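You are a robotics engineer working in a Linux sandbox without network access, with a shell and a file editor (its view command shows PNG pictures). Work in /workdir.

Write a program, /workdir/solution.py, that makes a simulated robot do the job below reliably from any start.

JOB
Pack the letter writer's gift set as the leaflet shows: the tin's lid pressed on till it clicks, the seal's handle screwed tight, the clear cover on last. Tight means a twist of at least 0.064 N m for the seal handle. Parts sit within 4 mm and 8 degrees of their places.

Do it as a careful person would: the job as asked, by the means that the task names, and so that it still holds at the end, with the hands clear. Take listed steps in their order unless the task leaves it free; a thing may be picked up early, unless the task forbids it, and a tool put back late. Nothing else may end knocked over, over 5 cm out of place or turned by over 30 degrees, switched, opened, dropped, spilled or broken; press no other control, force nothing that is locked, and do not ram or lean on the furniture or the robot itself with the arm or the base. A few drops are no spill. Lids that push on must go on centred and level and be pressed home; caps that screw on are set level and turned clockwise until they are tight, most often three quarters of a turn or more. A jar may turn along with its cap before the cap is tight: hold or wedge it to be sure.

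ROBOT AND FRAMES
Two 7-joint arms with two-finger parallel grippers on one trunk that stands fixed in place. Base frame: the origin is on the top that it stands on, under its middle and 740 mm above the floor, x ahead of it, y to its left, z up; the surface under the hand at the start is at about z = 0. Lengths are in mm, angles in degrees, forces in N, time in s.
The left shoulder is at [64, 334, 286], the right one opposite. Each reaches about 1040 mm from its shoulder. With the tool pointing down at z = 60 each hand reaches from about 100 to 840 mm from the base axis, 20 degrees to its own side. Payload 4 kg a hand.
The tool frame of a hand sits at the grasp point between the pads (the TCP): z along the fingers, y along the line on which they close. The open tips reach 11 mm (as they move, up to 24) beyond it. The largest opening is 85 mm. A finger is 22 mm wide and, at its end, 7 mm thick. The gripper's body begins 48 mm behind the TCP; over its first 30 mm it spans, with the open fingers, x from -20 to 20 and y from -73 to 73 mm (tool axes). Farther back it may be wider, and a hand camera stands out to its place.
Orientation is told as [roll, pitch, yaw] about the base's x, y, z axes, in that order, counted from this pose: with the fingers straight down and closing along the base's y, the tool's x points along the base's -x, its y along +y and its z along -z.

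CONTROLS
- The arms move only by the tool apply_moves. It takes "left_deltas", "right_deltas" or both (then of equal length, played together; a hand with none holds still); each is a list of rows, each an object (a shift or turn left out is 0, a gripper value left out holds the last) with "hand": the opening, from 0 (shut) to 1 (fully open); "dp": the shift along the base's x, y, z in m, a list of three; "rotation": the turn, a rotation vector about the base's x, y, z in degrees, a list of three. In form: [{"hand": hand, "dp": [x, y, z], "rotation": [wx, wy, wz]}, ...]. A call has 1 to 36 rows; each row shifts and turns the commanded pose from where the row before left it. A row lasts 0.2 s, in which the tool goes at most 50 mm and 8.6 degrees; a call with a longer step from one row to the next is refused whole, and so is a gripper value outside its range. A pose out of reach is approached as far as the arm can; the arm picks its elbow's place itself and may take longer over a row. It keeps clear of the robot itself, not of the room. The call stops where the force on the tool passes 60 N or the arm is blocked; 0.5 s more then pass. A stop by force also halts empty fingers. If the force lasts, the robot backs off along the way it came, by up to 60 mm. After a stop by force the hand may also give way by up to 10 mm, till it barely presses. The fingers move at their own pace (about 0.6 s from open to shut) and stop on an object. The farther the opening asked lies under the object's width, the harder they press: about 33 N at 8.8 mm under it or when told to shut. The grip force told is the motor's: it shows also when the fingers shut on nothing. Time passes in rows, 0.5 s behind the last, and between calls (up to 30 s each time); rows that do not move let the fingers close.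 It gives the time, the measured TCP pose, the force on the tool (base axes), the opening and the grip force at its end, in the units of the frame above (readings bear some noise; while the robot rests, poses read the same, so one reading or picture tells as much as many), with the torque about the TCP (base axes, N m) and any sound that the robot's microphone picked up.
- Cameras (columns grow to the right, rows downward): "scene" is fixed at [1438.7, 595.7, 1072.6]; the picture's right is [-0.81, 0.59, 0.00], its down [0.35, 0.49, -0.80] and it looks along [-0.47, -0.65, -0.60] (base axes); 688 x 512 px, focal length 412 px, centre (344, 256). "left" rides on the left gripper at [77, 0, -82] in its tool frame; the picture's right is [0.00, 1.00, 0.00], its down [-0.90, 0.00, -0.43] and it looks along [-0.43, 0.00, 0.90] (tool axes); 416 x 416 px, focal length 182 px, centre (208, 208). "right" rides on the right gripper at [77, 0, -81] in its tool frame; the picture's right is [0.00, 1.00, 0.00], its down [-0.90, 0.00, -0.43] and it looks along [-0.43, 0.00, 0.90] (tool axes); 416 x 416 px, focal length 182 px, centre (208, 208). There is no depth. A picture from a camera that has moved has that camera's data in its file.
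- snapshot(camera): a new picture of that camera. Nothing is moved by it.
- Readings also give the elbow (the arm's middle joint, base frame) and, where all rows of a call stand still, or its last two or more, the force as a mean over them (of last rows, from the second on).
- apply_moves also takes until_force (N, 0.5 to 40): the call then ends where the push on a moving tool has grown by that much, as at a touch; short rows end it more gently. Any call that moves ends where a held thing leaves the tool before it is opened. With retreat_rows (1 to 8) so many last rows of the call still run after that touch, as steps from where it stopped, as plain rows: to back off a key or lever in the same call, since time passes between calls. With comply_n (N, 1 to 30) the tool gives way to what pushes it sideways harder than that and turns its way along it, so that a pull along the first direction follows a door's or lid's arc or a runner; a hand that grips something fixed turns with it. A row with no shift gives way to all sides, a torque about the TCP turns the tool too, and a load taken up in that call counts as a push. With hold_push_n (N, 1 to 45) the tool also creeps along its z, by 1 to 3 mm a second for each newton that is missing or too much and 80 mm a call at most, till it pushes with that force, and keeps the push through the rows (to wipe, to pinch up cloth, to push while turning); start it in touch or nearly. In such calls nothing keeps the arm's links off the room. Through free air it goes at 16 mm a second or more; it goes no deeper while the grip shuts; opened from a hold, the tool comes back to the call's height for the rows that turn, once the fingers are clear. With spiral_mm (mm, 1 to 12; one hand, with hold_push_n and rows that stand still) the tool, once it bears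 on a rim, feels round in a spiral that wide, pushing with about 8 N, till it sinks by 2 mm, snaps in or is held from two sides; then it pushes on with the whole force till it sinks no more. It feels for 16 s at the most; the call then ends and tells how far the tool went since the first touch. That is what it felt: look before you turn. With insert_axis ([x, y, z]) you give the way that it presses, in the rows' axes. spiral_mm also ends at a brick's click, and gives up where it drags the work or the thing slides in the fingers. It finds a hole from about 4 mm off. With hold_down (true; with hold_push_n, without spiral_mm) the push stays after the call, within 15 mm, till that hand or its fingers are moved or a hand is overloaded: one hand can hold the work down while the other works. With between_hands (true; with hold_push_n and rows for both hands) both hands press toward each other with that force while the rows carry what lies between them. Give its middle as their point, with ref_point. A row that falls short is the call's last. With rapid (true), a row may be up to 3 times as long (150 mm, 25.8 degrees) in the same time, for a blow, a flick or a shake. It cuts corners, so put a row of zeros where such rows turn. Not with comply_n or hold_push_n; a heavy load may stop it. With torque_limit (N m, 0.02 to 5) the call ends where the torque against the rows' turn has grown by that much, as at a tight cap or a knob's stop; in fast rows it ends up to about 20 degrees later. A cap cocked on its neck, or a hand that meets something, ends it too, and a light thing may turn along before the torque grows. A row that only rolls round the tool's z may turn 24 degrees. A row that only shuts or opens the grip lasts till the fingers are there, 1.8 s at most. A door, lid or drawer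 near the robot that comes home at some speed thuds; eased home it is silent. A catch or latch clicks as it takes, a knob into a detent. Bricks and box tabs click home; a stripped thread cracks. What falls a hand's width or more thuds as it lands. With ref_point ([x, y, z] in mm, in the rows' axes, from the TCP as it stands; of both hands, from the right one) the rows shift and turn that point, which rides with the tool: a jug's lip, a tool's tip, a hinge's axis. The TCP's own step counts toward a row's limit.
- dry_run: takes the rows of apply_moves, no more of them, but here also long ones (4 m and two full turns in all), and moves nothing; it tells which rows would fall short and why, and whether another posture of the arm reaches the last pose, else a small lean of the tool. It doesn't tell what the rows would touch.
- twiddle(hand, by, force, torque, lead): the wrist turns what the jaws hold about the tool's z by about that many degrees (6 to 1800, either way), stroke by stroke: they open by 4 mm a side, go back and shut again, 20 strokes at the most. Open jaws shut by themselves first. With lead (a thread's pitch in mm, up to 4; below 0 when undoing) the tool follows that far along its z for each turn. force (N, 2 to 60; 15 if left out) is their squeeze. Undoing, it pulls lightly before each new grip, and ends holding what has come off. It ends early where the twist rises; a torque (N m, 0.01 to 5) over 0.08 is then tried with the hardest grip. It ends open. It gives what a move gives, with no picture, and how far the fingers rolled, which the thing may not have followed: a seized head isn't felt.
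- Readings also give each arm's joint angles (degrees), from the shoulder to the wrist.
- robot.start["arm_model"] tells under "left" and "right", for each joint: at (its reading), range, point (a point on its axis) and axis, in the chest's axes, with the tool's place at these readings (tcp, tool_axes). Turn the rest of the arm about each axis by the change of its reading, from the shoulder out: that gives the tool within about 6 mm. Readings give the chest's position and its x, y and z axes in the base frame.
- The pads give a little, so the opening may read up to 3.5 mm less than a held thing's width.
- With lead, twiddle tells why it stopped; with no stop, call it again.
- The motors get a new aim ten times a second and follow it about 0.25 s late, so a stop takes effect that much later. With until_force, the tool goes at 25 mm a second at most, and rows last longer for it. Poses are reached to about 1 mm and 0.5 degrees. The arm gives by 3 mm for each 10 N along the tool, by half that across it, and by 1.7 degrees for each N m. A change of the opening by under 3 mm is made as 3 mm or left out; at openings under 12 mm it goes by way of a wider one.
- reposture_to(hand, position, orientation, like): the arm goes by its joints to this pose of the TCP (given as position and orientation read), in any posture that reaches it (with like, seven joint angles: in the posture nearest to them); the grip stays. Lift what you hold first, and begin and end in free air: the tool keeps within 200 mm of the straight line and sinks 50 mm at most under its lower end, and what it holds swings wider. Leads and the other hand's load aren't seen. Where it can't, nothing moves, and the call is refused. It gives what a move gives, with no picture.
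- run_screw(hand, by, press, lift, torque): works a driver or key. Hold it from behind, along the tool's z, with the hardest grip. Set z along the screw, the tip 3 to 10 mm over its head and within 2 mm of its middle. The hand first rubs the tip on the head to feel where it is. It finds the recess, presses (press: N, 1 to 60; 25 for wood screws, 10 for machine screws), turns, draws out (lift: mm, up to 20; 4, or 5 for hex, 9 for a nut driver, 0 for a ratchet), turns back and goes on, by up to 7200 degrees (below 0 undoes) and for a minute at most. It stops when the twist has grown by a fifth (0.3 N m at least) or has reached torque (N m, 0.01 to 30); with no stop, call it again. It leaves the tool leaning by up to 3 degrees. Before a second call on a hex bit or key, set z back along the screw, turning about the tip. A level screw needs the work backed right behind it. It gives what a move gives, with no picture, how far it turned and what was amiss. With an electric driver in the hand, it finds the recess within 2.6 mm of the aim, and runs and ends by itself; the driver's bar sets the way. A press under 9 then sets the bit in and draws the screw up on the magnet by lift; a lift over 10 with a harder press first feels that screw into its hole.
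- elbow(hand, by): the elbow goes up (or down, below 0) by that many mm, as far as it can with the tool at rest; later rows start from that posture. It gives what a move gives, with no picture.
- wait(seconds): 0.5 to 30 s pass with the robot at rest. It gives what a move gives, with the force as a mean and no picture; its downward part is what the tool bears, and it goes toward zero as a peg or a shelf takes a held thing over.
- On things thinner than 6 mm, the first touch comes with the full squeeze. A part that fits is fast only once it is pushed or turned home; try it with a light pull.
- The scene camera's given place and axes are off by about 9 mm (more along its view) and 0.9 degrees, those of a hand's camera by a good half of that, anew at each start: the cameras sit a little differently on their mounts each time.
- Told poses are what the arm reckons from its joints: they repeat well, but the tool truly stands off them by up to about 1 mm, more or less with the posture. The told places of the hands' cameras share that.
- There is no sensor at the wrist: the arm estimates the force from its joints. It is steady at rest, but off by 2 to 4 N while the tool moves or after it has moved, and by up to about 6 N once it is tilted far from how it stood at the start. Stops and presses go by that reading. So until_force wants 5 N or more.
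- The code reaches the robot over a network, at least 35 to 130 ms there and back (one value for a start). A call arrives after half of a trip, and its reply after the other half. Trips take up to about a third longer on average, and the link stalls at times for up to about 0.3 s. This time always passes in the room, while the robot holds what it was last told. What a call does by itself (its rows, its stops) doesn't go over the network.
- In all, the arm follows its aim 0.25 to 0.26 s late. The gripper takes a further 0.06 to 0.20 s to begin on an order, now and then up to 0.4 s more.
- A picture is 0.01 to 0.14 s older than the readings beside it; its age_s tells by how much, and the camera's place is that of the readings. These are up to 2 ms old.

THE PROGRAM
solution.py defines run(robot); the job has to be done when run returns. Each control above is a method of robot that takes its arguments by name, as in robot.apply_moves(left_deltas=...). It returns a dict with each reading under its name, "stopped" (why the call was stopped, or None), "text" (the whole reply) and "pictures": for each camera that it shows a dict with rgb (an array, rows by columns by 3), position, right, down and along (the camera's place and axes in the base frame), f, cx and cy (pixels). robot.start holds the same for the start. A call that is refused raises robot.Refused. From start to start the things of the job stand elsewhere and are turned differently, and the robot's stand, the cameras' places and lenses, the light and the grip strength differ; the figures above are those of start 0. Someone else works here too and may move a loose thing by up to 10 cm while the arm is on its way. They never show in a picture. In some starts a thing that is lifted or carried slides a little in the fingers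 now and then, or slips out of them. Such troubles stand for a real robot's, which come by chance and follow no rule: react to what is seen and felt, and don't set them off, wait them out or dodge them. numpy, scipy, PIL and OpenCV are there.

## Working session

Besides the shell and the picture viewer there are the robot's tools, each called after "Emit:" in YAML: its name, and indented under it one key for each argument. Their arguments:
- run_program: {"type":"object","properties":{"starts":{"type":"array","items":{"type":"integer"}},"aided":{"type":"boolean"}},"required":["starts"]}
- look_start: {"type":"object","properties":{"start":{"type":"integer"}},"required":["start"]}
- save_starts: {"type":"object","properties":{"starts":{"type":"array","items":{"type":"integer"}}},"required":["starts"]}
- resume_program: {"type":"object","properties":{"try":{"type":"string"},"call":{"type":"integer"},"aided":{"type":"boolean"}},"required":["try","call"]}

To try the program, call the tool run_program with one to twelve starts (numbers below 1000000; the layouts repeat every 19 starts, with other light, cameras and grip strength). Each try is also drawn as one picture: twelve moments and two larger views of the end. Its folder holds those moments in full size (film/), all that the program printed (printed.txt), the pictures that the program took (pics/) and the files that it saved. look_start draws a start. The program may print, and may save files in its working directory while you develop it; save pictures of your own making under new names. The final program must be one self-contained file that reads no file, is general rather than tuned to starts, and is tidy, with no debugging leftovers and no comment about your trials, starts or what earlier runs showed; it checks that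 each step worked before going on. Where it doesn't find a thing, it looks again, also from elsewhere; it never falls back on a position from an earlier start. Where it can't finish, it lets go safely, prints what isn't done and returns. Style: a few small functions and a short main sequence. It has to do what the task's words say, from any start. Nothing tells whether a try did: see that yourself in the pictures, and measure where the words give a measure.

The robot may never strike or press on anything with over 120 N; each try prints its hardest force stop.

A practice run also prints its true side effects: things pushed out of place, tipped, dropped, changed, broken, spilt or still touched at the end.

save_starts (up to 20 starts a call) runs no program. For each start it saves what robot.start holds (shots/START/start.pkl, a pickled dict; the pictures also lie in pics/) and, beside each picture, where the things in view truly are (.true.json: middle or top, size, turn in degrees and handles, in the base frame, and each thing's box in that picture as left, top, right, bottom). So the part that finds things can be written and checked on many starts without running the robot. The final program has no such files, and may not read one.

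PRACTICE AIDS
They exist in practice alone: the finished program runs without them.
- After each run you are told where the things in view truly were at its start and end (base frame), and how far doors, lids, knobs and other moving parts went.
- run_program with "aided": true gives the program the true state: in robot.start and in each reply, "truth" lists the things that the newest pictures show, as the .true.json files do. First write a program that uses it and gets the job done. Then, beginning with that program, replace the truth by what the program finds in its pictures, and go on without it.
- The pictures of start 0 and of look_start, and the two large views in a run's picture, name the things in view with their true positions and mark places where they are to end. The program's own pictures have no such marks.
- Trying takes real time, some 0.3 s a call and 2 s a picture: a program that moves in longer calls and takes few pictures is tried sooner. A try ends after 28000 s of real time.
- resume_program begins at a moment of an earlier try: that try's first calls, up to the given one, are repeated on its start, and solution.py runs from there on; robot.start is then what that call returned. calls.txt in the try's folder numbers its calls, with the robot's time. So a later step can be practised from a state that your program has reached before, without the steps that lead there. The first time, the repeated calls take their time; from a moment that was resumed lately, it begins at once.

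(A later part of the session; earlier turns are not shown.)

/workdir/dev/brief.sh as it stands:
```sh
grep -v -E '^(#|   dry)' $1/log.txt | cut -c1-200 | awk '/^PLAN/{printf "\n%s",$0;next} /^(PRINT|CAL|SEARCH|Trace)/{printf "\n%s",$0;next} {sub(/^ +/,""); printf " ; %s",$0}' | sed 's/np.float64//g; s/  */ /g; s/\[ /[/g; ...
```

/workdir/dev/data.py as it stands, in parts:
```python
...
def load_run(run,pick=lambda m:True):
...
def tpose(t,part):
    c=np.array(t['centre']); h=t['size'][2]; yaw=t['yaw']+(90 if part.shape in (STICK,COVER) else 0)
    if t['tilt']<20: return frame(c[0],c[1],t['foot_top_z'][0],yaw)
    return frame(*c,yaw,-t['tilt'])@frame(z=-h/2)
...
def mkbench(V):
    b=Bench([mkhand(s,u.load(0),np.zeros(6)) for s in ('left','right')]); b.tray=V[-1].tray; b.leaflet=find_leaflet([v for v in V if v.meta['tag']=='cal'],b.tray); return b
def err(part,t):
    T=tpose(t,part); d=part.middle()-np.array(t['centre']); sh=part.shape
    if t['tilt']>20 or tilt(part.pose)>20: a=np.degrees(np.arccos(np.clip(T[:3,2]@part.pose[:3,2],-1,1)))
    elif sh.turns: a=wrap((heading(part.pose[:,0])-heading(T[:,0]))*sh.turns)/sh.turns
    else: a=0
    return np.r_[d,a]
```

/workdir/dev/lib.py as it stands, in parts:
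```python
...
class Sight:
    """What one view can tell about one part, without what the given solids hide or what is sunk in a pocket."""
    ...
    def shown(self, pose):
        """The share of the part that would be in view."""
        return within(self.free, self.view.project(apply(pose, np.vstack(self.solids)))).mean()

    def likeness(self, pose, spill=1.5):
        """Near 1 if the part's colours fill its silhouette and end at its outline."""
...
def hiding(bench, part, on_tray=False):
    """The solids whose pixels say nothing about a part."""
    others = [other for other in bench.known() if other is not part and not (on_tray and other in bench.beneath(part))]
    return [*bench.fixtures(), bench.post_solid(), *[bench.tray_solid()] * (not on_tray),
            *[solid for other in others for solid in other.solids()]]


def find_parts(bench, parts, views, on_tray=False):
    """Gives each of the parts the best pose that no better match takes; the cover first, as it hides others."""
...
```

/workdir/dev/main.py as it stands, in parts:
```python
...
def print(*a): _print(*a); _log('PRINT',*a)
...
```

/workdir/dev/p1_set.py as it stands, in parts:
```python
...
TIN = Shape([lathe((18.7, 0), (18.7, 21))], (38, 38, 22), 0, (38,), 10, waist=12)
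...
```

```bash
cd /workdir/dev; for s in 14 17; do echo "=== $s"; sh brief.sh ../runs/013_start$s | cut -c1-700; done
```

```text
=== 14
 ; tray [4.143e+02 -1.000e-01] 0.37 share 0.77 ; tray [4.194e+02 -1.000e-01] 0.07 share 0.99
CAL left [1.78 -4.92 -2.47 0.22 0.32 -0.25] [4.1941e+02 -1.0000e-01] 0.07 0 ; tray [4.204e+02 -1.000e-01] 0.09 share 0.99
CAL right [-3.53 4.55 -0.75 -0.19 0.03 0.49] [4.2037e+02 -1.0000e-01] 0.09 0
SEARCH ; red wax stick ([-0.5,-0.2,-0.5,0.2],0) ; gold wax stick ([-0.1,-0.4,-0.5,-0.2],0) ; purple wax stick ([-0.1,0.1,-0.5,0.4],0) ; white wax stick ([-0.2,-0.3,-0.5,-0.3],0) ; blue ink bottle ([-0.7,-1.5,-0.0,0.3],0) ; green ink bottle ([-0.5,-0.3,0.0,2.0],0) ; black ink bottle ([-0.6,-1.3,-0.0,-2.1],0) ; orange ink bottle ([-0.4,-0.4,0.0,-1.2],0) ; seal die ([-0.1,-0.2,0.0,1.2],0) ; nib tin None ; seal handle ([0.9,-0.5,-0.4,0.0],84) ; tin lid ([-1.0,-0.7,0.0,0.0],0) ; teal tape roll ([0.4,-0.4,-0.5,0.0],0) ; pink tape roll ([0.3,0.3,-0.5,0.0],0) ; yellow tape roll ([0.1,-0.3,-0.5,0.0],0) ; clear cover ([1.0,-0.7,-0.5,0.0],0)
PLAN red wax stick left w 15 direct True [-167. -0. 0.] [445.5 321.8 31.1] ; close red wax stick ([-0.7,-0.3,-0.5,0.0],0)
PLAN red wax stick left w 15 direct True [-167. -0. 0.] [445.3 321.7 31.1] ; like 0.98 shown 1.0 ; sighted ([-0.4,-0.2,-0.5,0.1],0) ; felt [0.3 -0.3 0.5] ; like 0.99 shown 0.86 ; sighted ([-0.8,-0.7,-0.5,-1.0],0) ; hold [0. 0. 31.4] pictured [-0.2 -0. 31.4] ; tray [4.193e+02 -4.000e-01] 0.11 share 1.0 ; slide 1.0 ([-1.2,0.6,-0.4,-0.1],1) ; felt [0. 0.2 0.3] ; felt [-0.3 -0.7 0.1] ; tray [4.19e+02 -3.00e-01] 0.09 share 1.0 ; like 1.0 shown 1.0 ; SITS red wax stick True ([-0.8,0.7,-0.5,0.1],0)
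PLAN gold wax stick right w 15 direct True [-110. -0. 0.] [294.9 270.6 31.1] ; close gold wax stick ([0.6,-0.3,-0.5,-0.1],0)
PLAN gold wax stick right w 15 direct True [-110. -0. 0.] [295.6 270.7 31.1] ; like 0.75 shown 1.0 ; sighted ([0.7,0.7,-0.5,-1.4],0) ; felt [0.1 -0.4 0.4] ; like 0.67 shown 0.75 ; sighted ([-0.1,-0.5,-0.5,-0.6],0) ; hold [0.4 0. 32. ] pictured [0.3 0. 32. ] ; tray [4.203e+02 -4.000e-01] 0.11 share 1.0 ; slide 1.6 ([-0.0,0.4,-2.1,0.2],1) ; felt [0.5 -0.4 -0.3] ; felt [-0.5 0.4 -0.5] ; tray [419.7 -0.6] 0.09 share 1.0 ; like 1.0 shown 1.0 ; SITS gold wax stick True ([-0.2,0.4,-0.5,0.1],0)
PLAN purple wax stick right w 15 direct True [-159. -0. 0.] [577.9 -67.9 31.1] ; close purple wax stick ([-0.1,-0.8,-0.5,0.8],0)
PLAN purple wax stick right w 15 direct True [-158. -0. 0.] [577.9 -68.8 31.1] ; like 0.98 shown 1.0 ; sighted ([-0.2,-0.2,-0.5,0.4],0) ; felt [-0.7 -0.4 -0.5] ; like 0.98 shown 0.75 ; sighted ([0.6,-0.4,-0.5,-0.4],0) ; hold [0.8 -0. 30.7] pictured [1.2 0.3 30.7] ; tray [419.9 -0.5] 0.13 share 1.0 ; slide 0.6 ([-0.6,0.8,0.2,0.0],0) ; felt [0.5 -0.1 -1. ] ; felt [-0.2 0.3 -0.7] ; tray [4.202e+02 -4.000e-01] 0.11 share 0.99 ; like 0.99 shown 1.0 ; SITS purple wax stick True ([0.2,-0.3,-0.5,0.1],0)
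PLAN white wax stick left w 15 direct True [93. -0. 0.] [627.8 234.7 31.1] ; close white wax stick ([-0.2,-0.3,-0.5,0.2],0)
PLAN white wax stick left w 15 direct True [93. -0. 0.] [627.8 234.7 31.1] ; like 0.99 shown 1.0 ; sighted ([-0.9,-0.1,-0.5,0.1],0) ; felt [-0.2 -0. -0.8] ; like 0.95 shown 0.8 ; sighted ([-0.3,-0.1,-0.5,0.3],0) ; hold [0.1 0. 31.1] pictured [-0.2 0.2 31.1] ; tray [419.2 -0.6] 0.08 share 1.0 ; slide 0.0 ([-0.1,0.3,-0.5,-0.1],0) ; felt [0.4 -0.4 -0.3] ; felt [-0.7 -0.3 -0.7] ; tray [419. -0.6] 0.07 share 1.0 ; like 0.93 shown 1.0 ; SITS white wax stick True ([-0.0,0.5,-0.5,0.1],0)
PLAN blue ink bottle left w 30 direct True [176. -0. 0.] [543.6 225.1 38.8] ; close blue ink bottle ([-1.3,-1.3,-0.0,0.0],0)
PLAN blue ink bottle left w 30 direct True [175. -0. 0.] [542.7 224.7 38.8] ; like 0.94 shown 1.0 ; sighted ([-0.9,-0.9,-0.0,-0.7],0) ; felt [-0. -0.4 -0.5] ; like 0.93 shown 0.83 ; sighted ([-1.2,-0.2,-0.0,1.1],0) ; hold [0.2 -0. 38.2] pictured [0.3 0.4 38.2] ; tray [419.2 -0.6] 0.08 share 1.0 ; slide 0.2 ([-0.5,0.7,-0.7,-0.2],0) ; felt [0.4 0.6 0.5] ; felt [0.3 -0.3 2.9] ; tray [418.8 -0.6] 0.07 share 1.0 ; like 0.95 shown 1.0 ; SITS blue ink bottle True ([-1.1,0.3,-0.0,0.1],0)
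PLAN green ink bottle left w 30 direct True [128. -0. 0.] [607.5 344.7 38.8] ; close green ink bottle ([-0.2,-0.5,0.0,0.2],0)
PLAN green ink bottle left w 30 direct True [126. -0. 0.] [607.8 344.5 38.8] ; like 0.98 shown 1.0 ; sighted ([-0.2,-0.4,0.0,-0.0],0) ; felt [-0.4 -0.3 0.5] ; like 0.99 shown 0.83 ; sighted ([-1.0,-0.1,0.0,-1.4],0) ; hold [0.3 -0. 39.5] pictured [0.2 0.6 39.5] ; tray [419.4 -1.1] 0.04 share 0.97 ; slide 0.1 ([0.0,0.8,-0.7,0.3],1) ; felt [0.9 -0.5 -0.2] ; felt [0.1 0.4 3.1] ; tray [419.5 -0.9] 0.03 share 0.85 ; like 0.98 shown 1.0 ; SITS green ink bottle True ([-0.5,0.0,0.0,0.0],0)
PLAN black ink bottle left w 30 direct True [151. -0. 0.] [595.4 121. 38.8] ; close black ink bottle ([-1.1,-0.3,-0.0,0.0],0)
PLAN black ink bottle left w 30 direct True [152. -0. 0.] [594.9 123.7 38.8] ; like 0.88 shown 1.0 ; sighted ([-1.4,-0.3,-0.0,0.3],0) ; felt [0.1 -0.5 -0.6] ; like 0.86 shown 0.83 ; sighted ([-0.7,-0.1,0.0,-0.9],0) ; hold [-0.4 0. 38.7] pictured [-0.5 0.7 38.7]
PRINT black ink bottle: it slipped out of the fingers ; tray [419.5 -0.7] 0.1 share 0.99
SEARCH ; black ink bottle ([-0.8,-0.4,0.0,-0.1],0)
PLAN black ink bottle left w 30 direct True [144. -0. 0.] [575.2 106.6 38.8] ; close black ink bottle ([-0.8,-0.7,0.0,-0.3],0)
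PLAN black ink bottle left w 30 direct True [144. -0. 0.] [575.2 106.3 38.8] ; like 0.88 shown 1.0 ; sighted ([-0.8,-0.7,0.0,-0.5],0) ; felt [-0.7 -0.4 -0.3] ; like 0.86 shown 0.81 ; sighted ([-0.3,-0.5,0.0,0.1],0) ; hold [0.2 0. 38.8] pictured [0.3 0.2 38.8] ; tray [4.191e+02 -2.000e-01] 0.04 share 1.0 ; slide 0.0 ([-0.4,-0.1,-0.1,0.1],0) ; felt [0.2 0.4 -0.2]
PRINT black ink bottle: it slipped out of the fingers ; tray [4.194e+02 -3.000e-01] 0.05 share 0.93
SEARCH ; black ink bottle ([-0.1,-0.1,3.4,-0.2],0)
PLAN black ink bottle left w 30 direct True [90. -0. 0.] [374.1 -4.2 54.2] ; close black ink bottle ([-0.1,-0.6,3.4,0.0],0)
PLAN black ink bottle left w 30 direct True [90. -0. 0.] [374.1 -4.7 54.2] ; like 0.88 shown 0.95 ; sighted ([-0.2,-0.9,3.4,0.1],0) ; felt [0. 0. -0.3] ; like 0.9 shown 0.68 ; sighted ([-0.2,-3.5,3.4,-1.1],0) ; hold [3.9 -1.5 38.5] pictured [3.9 -2.4 38.5] ; tray [4.191e+02 -4.000e-01] 0.03 share 0.99 ; slide 0.0 ([-0.3,-3.5,3.5,0.1],4) ; felt [0.1 0.4 0.3] ; felt [0.9 0.3 14.6] ; tray [4.192e+02 -3.000e-01] 0.06 share 1.0 ; slide 0.0 ([-0.6,-3.3,3.6,0.1],5) ; felt [-0.9 0.3 0.6] ; felt [0.1 -0.8 14.3] ; tray [4.192e+02 -4.000e-01] 0.04 share 1.0 ; slide 0.0 ([-0.5,-3.9,3.3,0.1],5) ; felt [-0.7 0.1 0.4] ; felt [0.8 0.4 14.4] ; tray [419.2 -0.6] 0.05 share 1.0 ; slide 0.8 ([-0.3,-3.7,2.5,0.1]
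PRINT black ink bottle: it does not go in
PLAN black ink bottle right w 30 direct True [-90. -0. 0.] [374. -5. 54.2] ; close black ink bottle ([0.8,0.1,0.4,-0.5],18)
PLAN black ink bottle right w 30 direct True [-90. -0. 0.] [375. -8. 54.2] ; like 0.59 shown 0.7 ; sighted ([0.8,4.9,0.4,1.0],18)
PRINT black ink bottle: it has moved
PLAN black ink bottle right w 30 direct True [-89. -0. 0.] [375.1 -3.3 54.2] ; close black ink bottle ([0.9,0.1,0.4,-0.6],18)
PLAN black ink bottle right w 30 direct True [-91. -0. 0.] [375.1 -8. 54.2] ; like 0.58 shown 0.7 ; sighted ([1.0,5.3,0.4,0.8],18)
PRINT black ink bottle: it has moved
PLAN black ink bottle left w 30 direct True [91. -0. 0.] [375.3 -2.8 54.2] ; close black ink bottle ([-0.0,2.4,0.4,0.7],18)
PLAN black ink bottle left w 30 direct True [91. -0. 0.] [374.2 -5.7 54.2] ; like 0.85 shown 0.93 ; sighted ([-0.3,1.9,0.4,-1.1],18) ; felt [-0.6 -0.7 -1.2] ; like 0.8 shown 0.68 ; sighted ([0.4,4.8,0.4,-5.6],18) ; hold [0.2 -1.5 38.7] pictured [-2.1 -2.8 38.7] ; tray [4.19e+02 -3.00e-01] 0.09 share 0.99 ; slide 0.0 ([-0.8,1.4,0.5,0.0],20) ; felt [-0.3 0.1 -0.7] ; felt [0.8 0. 7.7] ; tray [419.1 -0.5] 0.1 share 1.0 ; like 0.83 shown 1.0 ; SITS black ink bottle True ([0.1,1.4,-3.0,0.0],20)
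PLAN orange ink bottle left w 30 direct True [170. -0. 0.] [429.6 234. 38.8] ; close orange ink bottle ([-0.6,-0.7,0.0,-0.5],0)
PLAN orange ink bottle left w 30 direct True [172. -0. 0.] [429.4 234.3 38.8] ; like 0.9 shown 1.0 ; sighted ([-0.3,-0.6,0.0,0.1],0) ; felt [-0. 0.1 0. ] ; like 0.77 shown 0.84 ; sighted ([-0.7,-0.0,0.0,1.2],0) ; hold [-0. -0. 39.] pictured [-0.1 0.3 39. ] ; tray [418.9 -0. ] 0.1 share 0.99 ; slide 0.5 ([-0.1,0.8,-0.5,0.2],0) ; felt [-0.2 0.2 -0.1] ; felt [0.5 -0.2 2.9] ; tray [4.186e+02 -3.000e-01] 0.06 share 0.99 ; like 0.92 shown 1.0 ; SITS orange ink bottle True ([-1.5,0.6,-0.0,0.1],0)
PLAN seal die left w 24 direct True [157. -0. 0.] [533.9 44.7 30.7] ; close seal die ([-0.7,-0.1,0.0,0.1],0)
PLAN seal die left w 24 direct True [158. -0. 0.] [534.3 45.9 30.7] ; like 0.99 shown 1.0 ; sighted ([-1.1,0.3,0.0,0.3],0) ; felt [-0.1 0.2 -0.9] ; like 0.98 shown 0.6 ; sighted ([-1.4,-0.4,0.0,0.3],0) ; hold [-0. -0. 30.2] pictured [-0.5 0.6 30.2] ; tray [4.187e+02 -3.000e-01] 0.11 share 0.75 ; tray [418. 0.5] -2.83 share 0.19 ; tray [418.5 -1.8] 2.94 share 0.13 ; tray [418.7 -5.3] 0.12 share 0.36 ; tray [418.5 -2.8] -2.86 share 0.02 ; tray [418.1 -4.3] 2.95 share 0.08 ; tray [418.7 4.6] 0.12 share 0.43 ; tray [418.5 4.1] -2.85 share 0.1 ; tray [417.9 3.4] 2.93 share 0.1 ; tray [4.144e+02 -4.000e-01] 0.06 share 0.07 ; tray [416.2 0.6] -2.91 share 0.14 ; tray [413.8 -0.6] 3.11 share 0.12 ; t
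SEARCH ; nib tin ([-0.5,-1.0,-0.0,0.0],0)
PLAN nib tin left w 38 direct True [153. -0. 0.] [372.5 490. 32.9] ; close nib tin ([-0.5,-0.3,-0.0,0.0],0)
PLAN nib tin left w 38 direct True [-180. -0. 0.] [372.5 490.7 33. ] ; like 0.64 shown 1.0 ; sighted ([-0.1,-1.0,-0.0,0.0],0) ; felt [0.2 -0.6 -0.2] ; like 0.61 shown 0.77 ; sighted ([-0.5,-1.0,-0.0,0.0],0) ; hold [0.2 -0. 33. ] pictured [0.2 0.5 33. ] ; tray [418.5 -0.6] 0.14 share 0.97 ; slide 0.3 ([0.2,0.2,-0.3,0.0],0) ; felt [-0.4 0.6 0.1] ; felt [0.3 0.1 0.7] ; tray [4.188e+02 -2.000e-01] 0.1 share 1.0 ; like 0.79 shown 1.0 ; SITS nib tin True ([-0.4,-0.3,0.0,0.0],0)
PLAN seal handle left w 24 direct False [37. 40. 0.] [402.6 -183.7 27.5] ; close seal handle ([0.0,-0.3,-0.4,0.0],84)
PLAN seal handle left w 24 direct False [36. 40. 0.] [401.9 -183.5 27.5] ; like 0.97 shown 1.0 ; sighted ([0.0,-0.3,-0.4,0.0],84) ; felt [-0.5 0.1 -1. ] ; like 0.97 shown 0.9 ; sighted ([-0.1,-0.3,-0.4,0.0],84) ; hold [-23.3 0. 3. ] pictured [-23.3 -0.9 3.1] ; felt [0.5 0.1 2.7]
PLAN seal handle right w 24 direct False [171. -26. 0.] [584.7 -182.4 28.5] ; close seal handle ([0.0,0.0,-0.4,0.0],83)
PLAN seal handle right w 24 direct False [169. -26. 0.] [584.6 -186.9 28.5] ; like 0.91 shown 0.98 ; sighted ([-0.3,-0.4,-0.4,0.0],83) ; felt [-0.6 -0.5 -0.3] ; like 0.97 shown 0.72 ; sighted ([-0.6,-0.8,0.6,0.0],84) ; hold [-24.5 0. 33.2] pictured [-24.9 1.7 33.4] ; felt [0.1 0.7 3.2]
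PLAN seal handle right w 24 direct True [-150. -0. 0.] [568.8 -29.9 44.2] ; close seal handle ([-0.0,-0.6,-0.5,0.0],0)
PLAN seal handle right w 24 direct True [-150. -0. 0.] [570. -30.6 44.2] ; like 0.91 shown 1.0 ; sighted ([0.3,-0.5,-0.5,0.0],0) ; felt [0.3 -1.2 0.4] ; like 0.91 shown 0.89 ; sighted ([0.3,-0.6,-0.5,0.0],0) ; hold [-0.2 0. 44.8] pictured [-0.4 0.7 44.8] ; tray [419.9 -0.7] 0.13 share 0.98 ; slide 0.0 ([0.5,0.8,0.2,0.0],0) ; felt [-0.3 0.4 -0.1] ; felt [0.4 0.2 3.8] ; tray [419.4 -0.8] 0.09 share 0.96 ; like 0.92 shown 1.0 ; SITS seal handle True ([0.3,0.3,-0.5,0.0],0)
PLAN tin lid left w 40 direct True [147. -0. 0.] [521.4 347.3 24.7] ; close tin lid ([-1.2,-0.5,-0.0,0.0],0)
PLAN tin lid left w 40 direct True [148. -0. 0.] [520.8 347.5 24.7] ; like 0.98 shown 1.0 ; sighted ([-1.1,-0.8,-0.0,0.0],0) ; felt [-0. 0.3 0.1] ; like 0.98 shown 0.68 ; sighted ([-0.2,-1.0,-0.0,0.0],0) ; hold [0.1 -0. 24.7] pictured [0.4 0.5 24.7] ; tray [4.188e+02 -3.000e-01] -0.0 share 1.0 ; slide 0.8 ([-0.7,0.3,-0.9,0.0],0) ; felt [-0.3 -0.3 0.2] ; felt [0.3 -0.1 3.1] ; felt [0.8 -0.3 5.7] ; tray [418.9 -0.6] -0.05 share 0.99 ; like 0.93 shown 0.79 ; SITS tin lid True ([-1.0,0.4,1.0,0.0],0)
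PLAN teal tape roll right w 42 direct True [-146. -0. 0.] [638.4 -255.4 25.4] ; close teal tape roll ([-0.1,-0.6,-0.5,0.0],0)
PLAN teal tape roll right w 42 direct True [-146. -0. 0.] [637.9 -255.6 25.4] ; like 0.97 shown 1.0 ; sighted ([-0.0,-0.8,-0.5,0.0],0) ; felt [-0.5 0.1 0.1] ; like 0.97 shown 0.69 ; sighted ([0.1,-0.4,-0.5,0.0],0) ; hold [0.1 0. 25.6] pictured [-0.2 0.9 25.6] ; tray [420.1 -0.5] 0.05 share 0.98 ; slide 0.0 ([0.0,0.9,-0.3,0.0],0) ; felt [-0.6 -0.3 0. ] ; felt [0.7 0.3 1.9] ; tray [4.201e+02 -4.000e-01] 0.04 share 0.85 ; like 0.93 shown 0.56 ; SITS teal tape roll True ([-1.0,0.7,-0.5,0.0],0)
PLAN pink tape roll right w 42 direct True [-154. -0. 0.] [493.9 -171.9 25.4] ; close pink tape roll ([0.2,0.2,-0.5,0.0],0)
PLAN pink tape roll right w 42 direct True [-150. -0. 0.] [494.2 -171.8 25.4] ; like 0.99 shown 1.0 ; sighted ([0.3,0.2,-0.5,0.0],0) ; felt [-0.1 -0.4 -0.4] ; like 0.98 shown 0.77 ; sighted ([0.8,-0.7,-0.5,0.0],0) ; hold [0.1 -0. 24.8] pictured [0.1 0.8 24.8] ; tray [420.2 -0.6] 0.04 share 0.92 ; slide 0.0 ([-0.4,-0.2,-0.2,0.0],0) ; felt [0.2 -0.3 -0.5] ; felt [-0.5 0.5 3.3] ; tray [420.3 -0.6] 0.04 share 0.89 ; like 0.98 shown 0.54 ; SITS pink tape roll True ([0.3,-0.6,-0.5,0.0],0)
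PLAN yellow tape roll right w 42 direct True [-152. -0. 0.] [620. -132.7 25.4] ; close yellow tape roll ([-0.1,-0.8,-0.5,0.0],0)
PLAN yellow tape roll right w 42 direct True [-151. -0. 0.] [619.9 -132.8 25.4] ; like 0.99 shown 1.0 ; sighted ([-0.1,-0.8,-0.5,0.0],0) ; felt [0.4 0.1 0.4] ; like 0.98 shown 0.71 ; sighted ([0.0,-0.3,-0.5,0.0],0) ; hold [-0.5 0. 25.7] pictured [-0.6 0.6 25.7]
PRINT yellow tape roll: it slipped out of the fingers
SEARCH ; yellow tape roll ([0.4,0.2,-0.5,0.0],0)
PLAN yellow tape roll left w 42 direct True [149. -0. 0.] [578.4 47.2 25.4] ; close yellow tape roll ([-0.6,-0.1,-0.5,0.0],0)
PLAN yellow tape roll left w 42 direct True [148. -0. 0.] [577.4 46.9 25.4] ; like 0.98 shown 1.0 ; sighted ([-0.6,-0.2,-0.5,0.0],0) ; felt [-0.3 0.2 -0.6] ; like 0.96 shown 0.69 ; sighted ([-1.4,-0.1,-1.5,0.0],0) ; hold [0.5 -0. 25.7] pictured [-0.3 0.1 25.7] ; tray [419. -0.6] -0.09 share 0.76 ; slide 0.0 ([-0.3,0.7,-1.9,0.0],1) ; felt [0.2 0.4 -0.1] ; felt [-0.2 -0.9 1.8] ; tray [419.2 -0.8] -0.12 share 0.84 ; like 0.91 shown 0.65 ; SITS yellow tape roll True ([0.3,1.2,-0.5,0.0],0)
PLAN clear cover right w 26 direct True [163. -0. 0.] [362. -335.7 96.1] ; close clear cover ([0.4,-0.6,-0.5,-0.1],0)
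PLAN clear cover right w 26 direct True [163. -0. 0.] [361.4 -335.6 96.1] ; like 0.87 shown 0.98 ; sighted ([0.2,-0.7,-0.5,0.0],0) ; felt [0.1 0.2 -0.2] ; like 0.86 shown 0.69 ; sighted ([0.1,-0.9,-0.5,0.1],0) ; hold [0.1 0.4 96. ] pictured [0.1 0.4 96. ] ; tray [420. -0.6] 0.01 share 0.98 ; slide 0.0 ([1.2,-0.3,0.3,0.8],0) ; felt [0.3 -0.9 -0.3] ; felt [0.2 0.8 3.2] ; tray [419.9 -0.8] 0.0 share 0.73 ; tray [417.8 -1.2] -2.8 share 0.17 ; tray [4.212e+02 -2.000e-01] 2.71 share 0.11 ; tray [420. -0.8] 0.07 share 0.69 ; tray [417.9 -3.2] -2.86 share 0.16 ; tray [421. -3.6] 2.87 share 0.19 ; tray [420.1 3.9] 0.1 share 0.3 ; tray [418.2 2.2] -2.95 share 0.19 ; tray [420.7 1.5] 2.73 share 0.13 ; 
PRINT The gift set is packed.
=== 17
 ; tray [420.9 0. ] -0.07 share 0.4 ; tray [421.5 0.5] -2.05 share 0.31 ; tray [420.8 -0.8] 2.14 share 0.34 ; tray [4.209e+02 -2.000e-01] -0.03 share 0.39 ; tray [4.217e+02 2.000e-01] -1.99 share 0.32 ; tray [420.9 -1.2] 2.26 share 0.32 ; tray [4.205e+02 3.000e-01] 0.01 share 0.41 ; tray [421.3 0.8] -2.17 share 0.3 ; tray [4.209e+02 2.000e-01] 2.11 share 0.3 ; tray [420. 0.] 0.13 share 0.4 ; tray [420.1 0.6] -2.29 share 0.3 ; tray [420.1 -0.6] 2.06 share 0.31 ; tray [4.201e+02 -2.000e-01] 0.18 share 0.4 ; tray [4.204e+02 2.000e-01] -2.22 share 0.3 ; tray [420. -1.1] 2.22 share 0.31 ; tray [4.2e+02 3.0e-01] 0.08 share 0.39 ; tray [419.5 1. ] -2.48 share 0.28 ; tray [4.201e+02 1.000e-01] 1.98 
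CAL left [-2.64 -1.71 -4.61 -0.18 -0.06 -0.04] [4.21e+02 -2.40e-01] -0.07 0 ; tray [4.209e+02 1.000e-01] 0.05 share 0.97
CAL right [2.85 -4.77 6.18 -0.34 -0.01 0.34] [4.2087e+02 9.0000e-02] 0.05 0
SEARCH ; red wax stick ([1.6,-0.6,-0.5,0.0],0) ; gold wax stick ([-0.4,5.7,-0.5,-11.0],0) ; purple wax stick ([1.0,-0.5,-0.5,-0.1],0) ; white wax stick ([0.4,-0.2,-0.5,0.1],0) ; blue ink bottle ([1.2,0.1,-0.0,-0.1],0) ; green ink bottle ([0.3,-0.2,-0.0,3.2],0) ; black ink bottle ([1.3,-0.3,-0.0,0.1],0) ; orange ink bottle ([0.5,0.0,-0.0,-0.4],0) ; seal die ([0.3,0.1,0.0,0.2],0) ; nib tin ([1.0,-0.1,-0.0,0.0],0) ; seal handle ([0.4,0.5,-0.4,0.0],84) ; tin lid ([0.6,-0.4,-0.0,0.0],0) ; teal tape roll ([0.4,0.2,-0.5,0.0],0) ; pink tape roll ([2.1,-1.4,-0.5,0.0],0) ; yellow tape roll ([0.5,-0.4,-0.5,0.0],0) ; clear cover ([1.2,0.1,-0.5,-0.2],0)
PLAN red wax stick left w 15 direct True [-162. -0. 0.] [453.6 273.4 31.1] ; close red wax stick ([1.4,-1.5,-0.5,-0.4],0)
PLAN red wax stick left w 15 direct True [-162. -0. 0.] [453.4 272.5 31.1] ; like 0.98 shown 1.0 ; sighted ([1.9,-0.7,-0.5,-0.2],0) ; felt [-0. -0.5 0. ] ; like 0.99 shown 0.79 ; sighted ([1.0,-0.1,-0.5,0.2],0) ; hold [0. -0. 31.1] pictured [0.3 0.1 31.1] ; tray [421.4 -0.6] -0.03 share 1.0 ; slide 1.3 ([0.2,-0.1,-2.0,0.4],0) ; felt [0.8 -0.1 -0.1] ; felt [-1.1 0. -0.6] ; tray [421.6 -0.5] -0.07 share 0.96 ; like 1.0 shown 1.0 ; SITS red wax stick True ([1.4,-0.6,-0.5,-0.1],0)
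PLAN gold wax stick left w 15 direct True [169. -0. 0.] [619.6 116.7 31.1] ; close gold wax stick ([1.4,-1.1,-0.5,-0.0],0)
PLAN gold wax stick left w 15 direct True [180. -0. 0.] [621.4 109.9 31.1] ; like 0.99 shown 1.0 ; sighted ([1.8,-0.8,-0.5,0.0],0) ; felt [0.5 0.1 0.4] ; like 0.99 shown 0.88 ; sighted ([1.9,-0.7,-0.5,0.6],0) ; hold [-0.5 -0. 31.7] pictured [-0. 0.6 31.7] ; tray [421.7 -0.5] -0.01 share 0.95 ; slide 0.3 ([0.6,-0.3,-0.9,-0.2],0) ; felt [-0.7 0.1 -0.3] ; felt [0. -0.5 -0.3] ; tray [422. -0.7] -0.08 share 0.94 ; like 0.99 shown 1.0 ; SITS gold wax stick True ([0.9,0.3,-0.5,-0.1],0)
PLAN purple wax stick left w 15 direct True [-167. -0. 0.] [595. 352.5 31.1] ; close purple wax stick ([1.4,-1.0,-0.5,-0.3],0)
PLAN purple wax stick left w 15 direct True [-167. -0. 0.] [595.4 352. 31.1] ; like 0.98 shown 1.0 ; sighted ([1.5,-0.3,-0.5,-0.5],0) ; felt [-0.1 0.1 -0.2] ; like 0.98 shown 0.88 ; sighted ([1.8,-0.2,-0.5,-0.4],0) ; hold [0. 0. 31.] pictured [0.3 0.4 31. ] ; tray [421.4 -0.9] -0.06 share 0.94 ; slide 0.0 ([0.7,-0.5,0.3,-0.2],1) ; felt [-0.5 0. -0.1] ; felt [0.5 0.2 -0.2] ; tray [421.8 -0.8] -0.05 share 0.97 ; like 0.99 shown 1.0 ; SITS purple wax stick True ([0.8,-0.8,-0.5,-0.0],0)
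PLAN white wax stick left w 15 direct True [167. -15. 0.] [244. 376.6 33.1] ; close white wax stick ([0.8,-0.9,-0.5,0.1],0)
PLAN white wax stick left w 15 direct True [167. -15. 0.] [244.5 375.8 33.1] ; like 0.85 shown 1.0 ; sighted ([0.7,-0.7,-0.5,0.0],0) ; felt [0.3 0.1 -0.2] ; like 0.74 shown 0.79 ; sighted ([0.7,-0.1,-0.5,-0.4],0) ; hold [2.9 0. 33.2] pictured [2.8 0.4 33.2] ; tray [421.7 -0.5] -0.04 share 0.98 ; slide 0.0 ([1.1,-0.2,0.5,0.2],0) ; felt [0.1 -0.2 -0. ] ; felt [-0.4 -0.2 0. ] ; tray [421.9 -0.8] -0.06 share 0.97 ; like 0.95 shown 1.0 ; SITS white wax stick True ([1.9,-0.8,-0.5,-0.1],0)
PLAN blue ink bottle left w 30 direct True [114. -0. 0.] [409. 211.9 38.8] ; close blue ink bottle ([0.5,-1.3,-0.0,-0.4],0)
PLAN blue ink bottle left w 30 direct True [113. -0. 0.] [408.5 211.7 38.8] ; like 0.98 shown 1.0 ; sighted ([0.8,-1.3,-0.0,-1.0],0) ; felt [0.5 0.4 -0.2] ; like 1.0 shown 0.84 ; sighted ([1.2,-0.8,-0.0,-0.5],0) ; hold [0.3 -0. 38.6] pictured [0. -0.1 38.6] ; tray [421.2 -1.1] -0.1 share 1.0 ; slide 0.6 ([0.0,-1.3,-0.3,-0.3],1) ; felt [-0. -0.1 -0.5] ; felt [0.1 0. 3.1] ; tray [421. -1.1] -0.04 share 0.83 ; like 1.0 shown 1.0 ; SITS blue ink bottle True ([-0.1,-1.1,-0.0,-0.0],0)
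PLAN green ink bottle left w 30 direct True [-163. -0. 0.] [409.3 456.8 38.8] ; close green ink bottle ([1.3,-1.0,-0.0,0.1],0)
PLAN green ink bottle left w 30 direct True [-166. -0. 0.] [410.3 456. 38.8] ; like 0.91 shown 1.0 ; sighted ([1.6,-0.8,-0.0,-0.6],0) ; felt [0.2 0.2 -0.4] ; like 0.89 shown 0.8 ; sighted ([1.8,-0.4,-0.0,0.5],0) ; hold [-0.3 0. 38.3] pictured [0.1 0.3 38.3] ; tray [420.8 -1.7] -0.08 share 0.95 ; slide 0.0 ([-0.3,-1.1,0.6,-0.0],0) ; felt [-0.1 0.1 0.2] ; felt [0.2 -0.2 3.3] ; tray [421.2 -1.6] -0.08 share 0.95 ; like 0.97 shown 1.0 ; SITS green ink bottle True ([0.1,-0.6,-0.0,-0.1],0)
PLAN black ink bottle left w 30 direct True [-177. -0. 0.] [335.4 333.5 38.8] ; close black ink bottle ([1.9,-1.0,-0.0,-1.0],0)
PLAN black ink bottle left w 30 direct True [-177. -0. 0.] [335.9 333. 38.8] ; like 0.8 shown 1.0 ; sighted ([1.8,-1.0,-0.0,-0.8],0) ; felt [0.5 -0.1 -0.2] ; like 0.78 shown 0.81 ; sighted ([1.9,-0.3,-0.0,0.7],0) ; hold [-0.2 -0. 38.6] pictured [-0.2 0.2 38.6] ; tray [420.9 -1.2] -0.03 share 0.99 ; slide 0.0 ([0.5,-2.4,-0.3,-0.3],1) ; felt [-0.7 -0.3 0. ] ; felt [0.1 -0.1 3. ] ; tray [420.9 -1.1] -0.07 share 0.99 ; like 0.86 shown 1.0 ; SITS black ink bottle True ([-0.1,-2.0,-0.0,-0.1],0)
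PLAN orange ink bottle right w 30 direct True [-80. -0. 0.] [288.8 260.1 38.8] ; close orange ink bottle ([0.6,0.5,-0.0,0.6],0)
PLAN orange ink bottle right w 30 direct True [-78. -0. 0.] [287.6 260.5 38.8] ; like 0.84 shown 1.0 ; sighted ([0.9,0.1,-0.0,-0.2],0) ; felt [0.4 -0.8 -0.2] ; like 0.65 shown 0.83 ; sighted ([0.4,-0.1,0.0,-0.4],0) ; hold [0.1 0. 38.6] pictured [0.5 0.4 38.6] ; tray [421.2 0.5] 0.13 share 0.98 ; slide 0.1 ([0.3,-0.2,0.1,-0.1],0) ; felt [-1.5 0.7 -0.5] ; felt [0.3 -0. 9.8] ; tray [420.9 0.5] 0.16 share 1.0 ; slide 0.1 ([0.7,-0.7,-0.4,-0.1],0) ; felt [0.2 -0. 0.1] ; felt [0. -1. 9.4] ; tray [421.3 1. ] 0.06 share 0.97 ; slide 0.4 ([0.2,-0.8,0.2,-0.1],0) ; felt [0.4 0.5 0.1] ; felt [-0.5 0.7 3.2] ; tray [421.1 1.4] -0.0 share 0.94 ; like 0.84 shown 1.0 ; SITS orange ink bottle True ([0.1,0.4,-0
PLAN seal die right w 24 direct True [173. -0. 0.] [565.3 -295.9 30.7] ; close seal die ([0.4,0.3,0.0,-0.4],0)
PLAN seal die right w 24 direct True [173. -0. 0.] [565.4 -295.7 30.7] ; like 0.99 shown 1.0 ; sighted ([-0.2,0.5,0.0,0.5],0) ; felt [0.2 -0.5 -0.4] ; like 1.0 shown 0.62 ; sighted ([0.1,0.4,0.0,-0.2],0) ; hold [-0.2 -0. 30.4] pictured [-0.5 -0.8 30.4] ; tray [421.1 1.4] -0.04 share 1.0 ; slide 0.0 ([0.3,0.7,0.1,-0.1],0) ; felt [-0.6 -0.7 0.1] ; felt [-0.3 0.2 -0.6] ; tray [421.9 1.5] -0.03 share 0.96 ; like 0.99 shown 1.0 ; SITS seal die True ([0.9,0.5,-0.0,-0.0],0)
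PLAN nib tin left w 38 direct True [138. -0. 0.] [560.9 211.9 33. ] ; close nib tin ([1.0,-0.2,-0.0,0.0],0)
PLAN nib tin left w 38 direct True [117. -0. 0.] [555. 212.8 33. ] ; like 0.69 shown 1.0 ; sighted ([1.3,-0.9,-0.0,0.0],0) ; felt [0.5 0.1 -0.2] ; like 0.7 shown 0.79 ; sighted ([0.9,-1.5,-0.0,0.0],0) ; hold [-0.2 -0. 33. ] pictured [0.5 -0.1 33. ] ; tray [4.211e+02 -3.000e-01] -0.2 share 0.79 ; slide 0.0 ([0.1,-0.5,-0.5,0.0],0) ; felt [0.3 -0.1 -0.5] ; felt [-0.5 0.3 0.5] ; tray [4.206e+02 -4.000e-01] -0.26 share 0.97 ; like 0.71 shown 1.0 ; SITS nib tin True ([1.0,-1.2,-0.0,0.0],0)
PLAN seal handle right w 24 direct False [86. -42. 0.] [535.9 -58.8 27.3] ; close seal handle ([1.0,0.3,-0.4,0.0],84)
PLAN seal handle right w 24 direct False [-94. 40. 0.] [536.4 -58.2 27.5] ; like 0.96 shown 1.0 ; sighted ([0.4,0.7,-0.4,0.0],84) ; felt [0.2 0.2 -0.4] ; like 0.95 shown 0.91 ; sighted ([0.4,0.2,-0.4,0.0],84) ; hold [20. 0. 39.8] pictured [20.7 -0.3 40.3] ; felt [-0.2 0.1 3. ]
PLAN seal handle right w 24 direct True [-150. -0. 0.] [539.9 -151. 44.2] ; close seal handle ([0.9,-0.0,-0.5,0.0],0)
PLAN seal handle right w 24 direct True [-160. -0. 0.] [540.9 -151. 44.2] ; like 0.86 shown 1.0 ; sighted ([0.7,0.6,-0.5,0.0],0) ; felt [-0.3 0.3 -0.6] ; like 0.89 shown 0.9 ; sighted ([1.2,0.4,-0.5,0.0],0) ; hold [0.2 -0. 44.5] pictured [0.6 0.2 44.5] ; tray [421.4 1.1] -0.09 share 0.85 ; slide 0.0 ([1.4,0.0,-0.6,0.0],0) ; felt [0.3 -0.1 -0.1] ; felt [-0. 0.9 3. ] ; tray [4.197e+02 2.000e-01] 0.08 share 0.94 ; like 0.88 shown 1.0 ; SITS seal handle True ([0.6,-0.8,-0.5,0.0],0)
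PLAN tin lid left w 40 direct True [148. -0. 0.] [453.2 362.2 24.7] ; close tin lid ([0.9,-0.7,-0.0,0.0],0)
PLAN tin lid left w 40 direct True [149. -0. 0.] [452.9 362.3 24.7] ; like 0.96 shown 1.0 ; sighted ([1.4,-1.0,-0.0,0.0],0) ; felt [-0.6 0.3 -0.5] ; like 0.97 shown 0.72 ; sighted ([2.0,-0.5,-0.0,0.0],0) ; hold [0.5 -0. 24.4] pictured [0.4 -0.3 24.4] ; tray [419.4 -0.7] -0.12 share 0.92 ; slide 0.0 ([0.4,-1.0,-0.1,0.0],0) ; felt [0.3 0.5 0.4] ; felt [-0.2 -0.5 3.4] ; felt [0.5 -0.3 6.1] ; tray [4.199e+02 -3.000e-01] -0.18 share 0.98 ; like 0.89 shown 0.79 ; SITS tin lid True ([0.2,-0.2,1.0,0.0],0)
PLAN teal tape roll right w 42 direct True [-152. -0. 0.] [617.4 -71.8 25.4] ; close teal tape roll ([1.0,0.8,-0.5,0.0],0)
PLAN teal tape roll right w 42 direct True [-155. -0. 0.] [618. -71.2 25.4] ; like 0.95 shown 1.0 ; sighted ([1.0,0.4,-0.5,0.0],0) ; felt [0.1 -0. -0.4] ; like 0.93 shown 0.69 ; sighted ([1.0,-0.5,-0.5,0.0],0) ; hold [-0.3 0. 26.3] pictured [-0.4 0.5 26.3] ; tray [420.8 1.2] -0.03 share 0.95 ; slide 0.0 ([1.1,0.2,-0.5,0.0],1) ; felt [0.1 -0.1 0. ] ; felt [0.1 0.8 2.5] ; tray [420.8 1.4] -0.01 share 0.84 ; like 0.87 shown 0.56 ; SITS teal tape roll True ([0.8,0.4,-0.5,0.0],0)
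PLAN pink tape roll right w 42 direct True [-155. -0. 0.] [661.1 -299.4 25.4] ; close pink tape roll ([1.0,-0.3,-0.5,0.0],0)
PLAN pink tape roll right w 42 direct True [-156. -0. 0.] [660. -298.3 25.4] ; like 0.99 shown 1.0 ; sighted ([1.0,-0.3,-0.5,0.0],0) ; felt [0.4 0.3 0.1] ; like 0.97 shown 0.73 ; sighted ([0.9,0.4,-0.5,0.0],0) ; hold [-0.3 0. 26. ] pictured [-0.5 0.2 26. ] ; tray [420.8 1.3] -0.02 share 0.91 ; slide 0.0 ([1.4,0.7,-0.5,0.0],1) ; felt [-0.3 -0.1 0. ] ; felt [0.2 0.7 2.6] ; tray [420.9 1.2] -0.04 share 0.84 ; like 0.99 shown 0.52 ; SITS pink tape roll True ([1.0,0.2,-0.5,0.0],0)
PLAN yellow tape roll right w 42 direct True [-151. -0. 0.] [564.6 -405.6 25.4] ; close yellow tape roll ([0.5,0.3,-0.5,0.0],0)
PLAN yellow tape roll right w 42 direct True [-147. -0. 0.] [564.5 -404.7 25.4] ; like 0.96 shown 1.0 ; sighted ([0.4,0.0,-0.5,0.0],0) ; felt [-0.2 -0.4 -0.5] ; like 0.94 shown 0.73 ; sighted ([0.6,-0.1,-0.5,0.0],0) ; hold [0.4 0. 25.3] pictured [0.4 0.1 25.3] ; tray [420.8 1.4] -0.02 share 0.86 ; slide 0.0 ([1.3,0.7,0.0,0.0],0) ; felt [0.2 -0. 0.1] ; felt [0.2 -0.5 3. ] ; tray [420.8 1.4] -0.01 share 0.88 ; like 0.92 shown 0.65 ; SITS yellow tape roll True ([0.8,1.4,-0.5,0.0],0)
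PLAN clear cover right w 26 direct True [-151. -0. 0.] [389.2 -309.9 96.1] ; close clear cover ([1.2,0.3,-0.5,-0.1],0)
PLAN clear cover right w 26 direct True [-151. -0. 0.] [389.2 -309.7 96.1] ; like 0.96 shown 0.96 ; sighted ([1.0,0.5,-0.5,-0.1],0) ; felt [-0.4 0.1 -0.4] ; like 0.95 shown 0.68 ; sighted ([1.3,0.2,-0.5,-0.1],0) ; hold [0. 0.5 96. ] pictured [0. 0.5 96. ] ; tray [4.204e+02 3.000e-01] 0.02 share 0.96 ; slide 0.0 ([1.7,-0.2,-0.1,-0.0],0) ; felt [0.4 -0.3 0.3] ; felt [0.2 0.7 2.9] ; tray [420.4 0.5] -0.09 share 0.92 ; like 0.96 shown 0.96 ; SITS clear cover True ([1.4,-0.5,-0.5,-0.1],0)
PRINT The gift set is packed.
```

```bash
cd /workdir/dev; cat t3.py; echo ------; cat t16.py; echo ------; cat t19.py; for s in 2 4 8 11 14 17; do echo "== $s"; grep -A17 -m1 '^SEARCH' ../runs/013_start$s/log.txt | grep None; grep -c 'snap.*survey' ../runs/013_start$s/log.txt; grep -n '^SEARCH' ../runs/013_start$s/log.txt | head -1; awk '/^SEARCH/{exit} /snap.*survey/{n++} END{print "first survey snaps",n}' ../runs/013_start$s/log.txt; done
```

```text
from data import *
import time,sys,lib
for run in sys.argv[1:]:
    V=load_run(run,lambda m:m['tag'] in('cal','survey')); b=mkbench(V); t=time.time()
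    S=[v for v in V if v.meta['tag']=='survey']
    find_parts(b,b.parts,S); print(run,'time',round(time.time()-t,1))
    for p in b.parts:
        if p.pose is None: print('  ',p.name,'MISSING'); continue
        L=[round(s.likeness(p.pose),2) for s in [Sight(v,p,hiding(b,p)) for v in S] if s.shown(p.pose)>.7]
        print('  ',p.name[:12],err(p,V[-1].meta['truth'][p.name]).round(1),*L)
------
from data import *
import sys
ims=[];lab=[]
for run in sys.argv[2:]:
    V=load_run(run,lambda m:m['tag'] in('cal','survey') and m['n']<45); b=mkbench(V); S=[v for v in V if v.meta['tag']=='survey']
    find_parts(b,b.parts[-1:],S)
    p=[p for p in b.parts if sys.argv[1] in p.name][0]; sights=[Sight(v,p,hiding(b,p)) for v in S]
    F=sorted(candidates(b,sights,False),key=lambda f:-f[0]); seen=[]
    print(run,V[-1].meta['truth'][p.name]['centre'])
    for L,pose in F:
        if any(gap(pose,q)<20 for q in seen) or len(seen)>3: continue
        seen.append(pose); print('  ',round(L,2),p.middle(pose).round(0),round(tilt(pose)),[round(s.likeness(pose),2) for s in sights if s.shown(pose)>.6])
        for s in [s for s in sights if s.shown(pose)>.6][:2]:
            c=s.view.project(p.middle(pose)); im=cv2.getRectSubPix(s.view.rgb,(60,60),tuple(map(float,c))); m=cv2.getRectSubPix(s.silhouette(pose).astype(np.float32),(60,60),tuple(map(float,c)))
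            im=cv2.resize(im,None,fx=3,fy=3,interpolation=cv2.INTER_CUBIC); m=cv2.resize(m,None,fx=3,fy=3)>.5; im[m&~grown(m,-1)]=(255,0,255); ims.append(im); lab.append(f'{run[-2:]} {L:.2f}')
tile(ims,'a.png',8,1,lab)
------
from data import *
import sys
ims=[];lab=[]
for run in sys.argv[1:]:
    V=load_run(run,lambda m:m['tag'] in('cal','survey') and m['n']<45); b=mkbench(V); p=b.parts[9]
    for v in V:
        if v.meta['tag']!='survey' or 'nib tin' not in v.meta['truth']: continue
        s=Sight(v,p); pose=tpose(v.meta['truth']['nib tin'],p)
        if s.shown(pose)<.9: continue
        m=grown(s.silhouette(pose),-1); fr=s.marks[m].mean()
        if fr<0.13:
            h=v.hsv[v.mask([apply(pose,ring(11,21))])]; top=h[np.argsort(-h[:,1])[:len(h)//3]]
            print(run,v.k,round(fr,2),len(h),np.percentile(top,[10,50,90],axis=0).round(2).T.tolist())
== 2
23
119:SEARCH 
first survey snaps 19
== 4
9
75:SEARCH 
first survey snaps 5
== 8
22
108:SEARCH 
first survey snaps 20
== 11
     nib tin None 
19
133:SEARCH 
first survey snaps 19
== 14
     nib tin None 
46
108:SEARCH 
first survey snaps 20
== 17
5
77:SEARCH 
first survey snaps 5
```

```bash
cd /workdir/dev; cat > t20.py <<'EOF'
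from data import *
import time,sys,lib
for run in sys.argv[1:]:
    V=load_run(run,lambda m:m['tag'] in('cal','survey') and m['n']<60); b=mkbench(V); t=time.time()
    S=[v for v in V if v.meta['tag']=='survey'][:5]
    find_parts(b,b.parts,S); out=[]
    for p in b.parts:
        T=S[-1].meta['truth'].get(p.name)
        if T is None: out.append(f'{p.name} UNSEEN'); continue
        pose=tpose(T,p) if p.pose is None else p.pose
        L=[round(float(s.likeness(pose)),2) for s in [Sight(v,p,hiding(b,p)) for v in S] if s.shown(pose)>.6]
        if p.pose is None: out.append(f'{p.name} MISSING {L} at {T["centre"]}')
        elif np.abs(err(p,T)[:3]).max()>4: out.append(f'{p.name} WRONG {err(p,T).round(0)} {L}')
        elif np.mean(L or [0])<0.7 or p.shape is TIN: out.append(f'{p.name} {L}')
    print(run,round(time.time()-t,1),'; '.join(out),flush=True)
EOF
R="009_start15 009_start4 009_start9 010_start0 010_start15 010_start7 013_start11 013_start14 013_start17 013_start2 013_start4 013_start8"; echo $R > R.txt; python3 t20.py $R
```

```text
009_start15 9.5 nib tin [0.49, 0.72]
009_start4 12.5 nib tin MISSING [0.18, 0.25, 0.82, 0.81] at [323.0, 12.0, 11.0]
009_start9 11.7 nib tin [0.51, 0.73, 0.57, 0.71]
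010_start0 8.3 blue ink bottle MISSING [] at [633.0, 68.0, 23.0]; nib tin [0.68, 0.85]; yellow tape roll MISSING [0.89] at [640.0, -367.0, 8.0]
010_start15 7.6 nib tin MISSING [0.39, 0.72, 0.1] at [575.0, -20.0, 11.0]
010_start7 13.3 black ink bottle [0.69, 0.66, 0.64, 0.77]; nib tin [0.62, 0.49, 0.72]
013_start11 14.6 nib tin MISSING [0.58, 0.14, 0.67, -0.09] at [453.0, 48.0, 11.0]; yellow tape roll MISSING [0.94, 0.85, 0.87] at [684.0, -135.0, 8.0]
013_start14 9.1 nib tin MISSING [0.16, 0.7, 0.3] at [373.0, 491.0, 11.0]
013_start17 8.5 gold wax stick WRONG [ -0.   6.  -0. -10.] [0.69]; nib tin [0.27, 0.9]
013_start2 12.7 nib tin [0.79, 0.71, 0.86, 0.47]; yellow tape roll MISSING [0.87, 0.89, 0.89] at [598.0, -97.0, 8.0]
013_start4 12.2 nib tin [0.2, 0.34, 0.88, 0.84]
013_start8 8.7 black ink bottle [0.72, 0.64, 0.73]; nib tin [0.71]; yellow tape roll MISSING [0.92] at [612.0, -381.0, 8.0]
```

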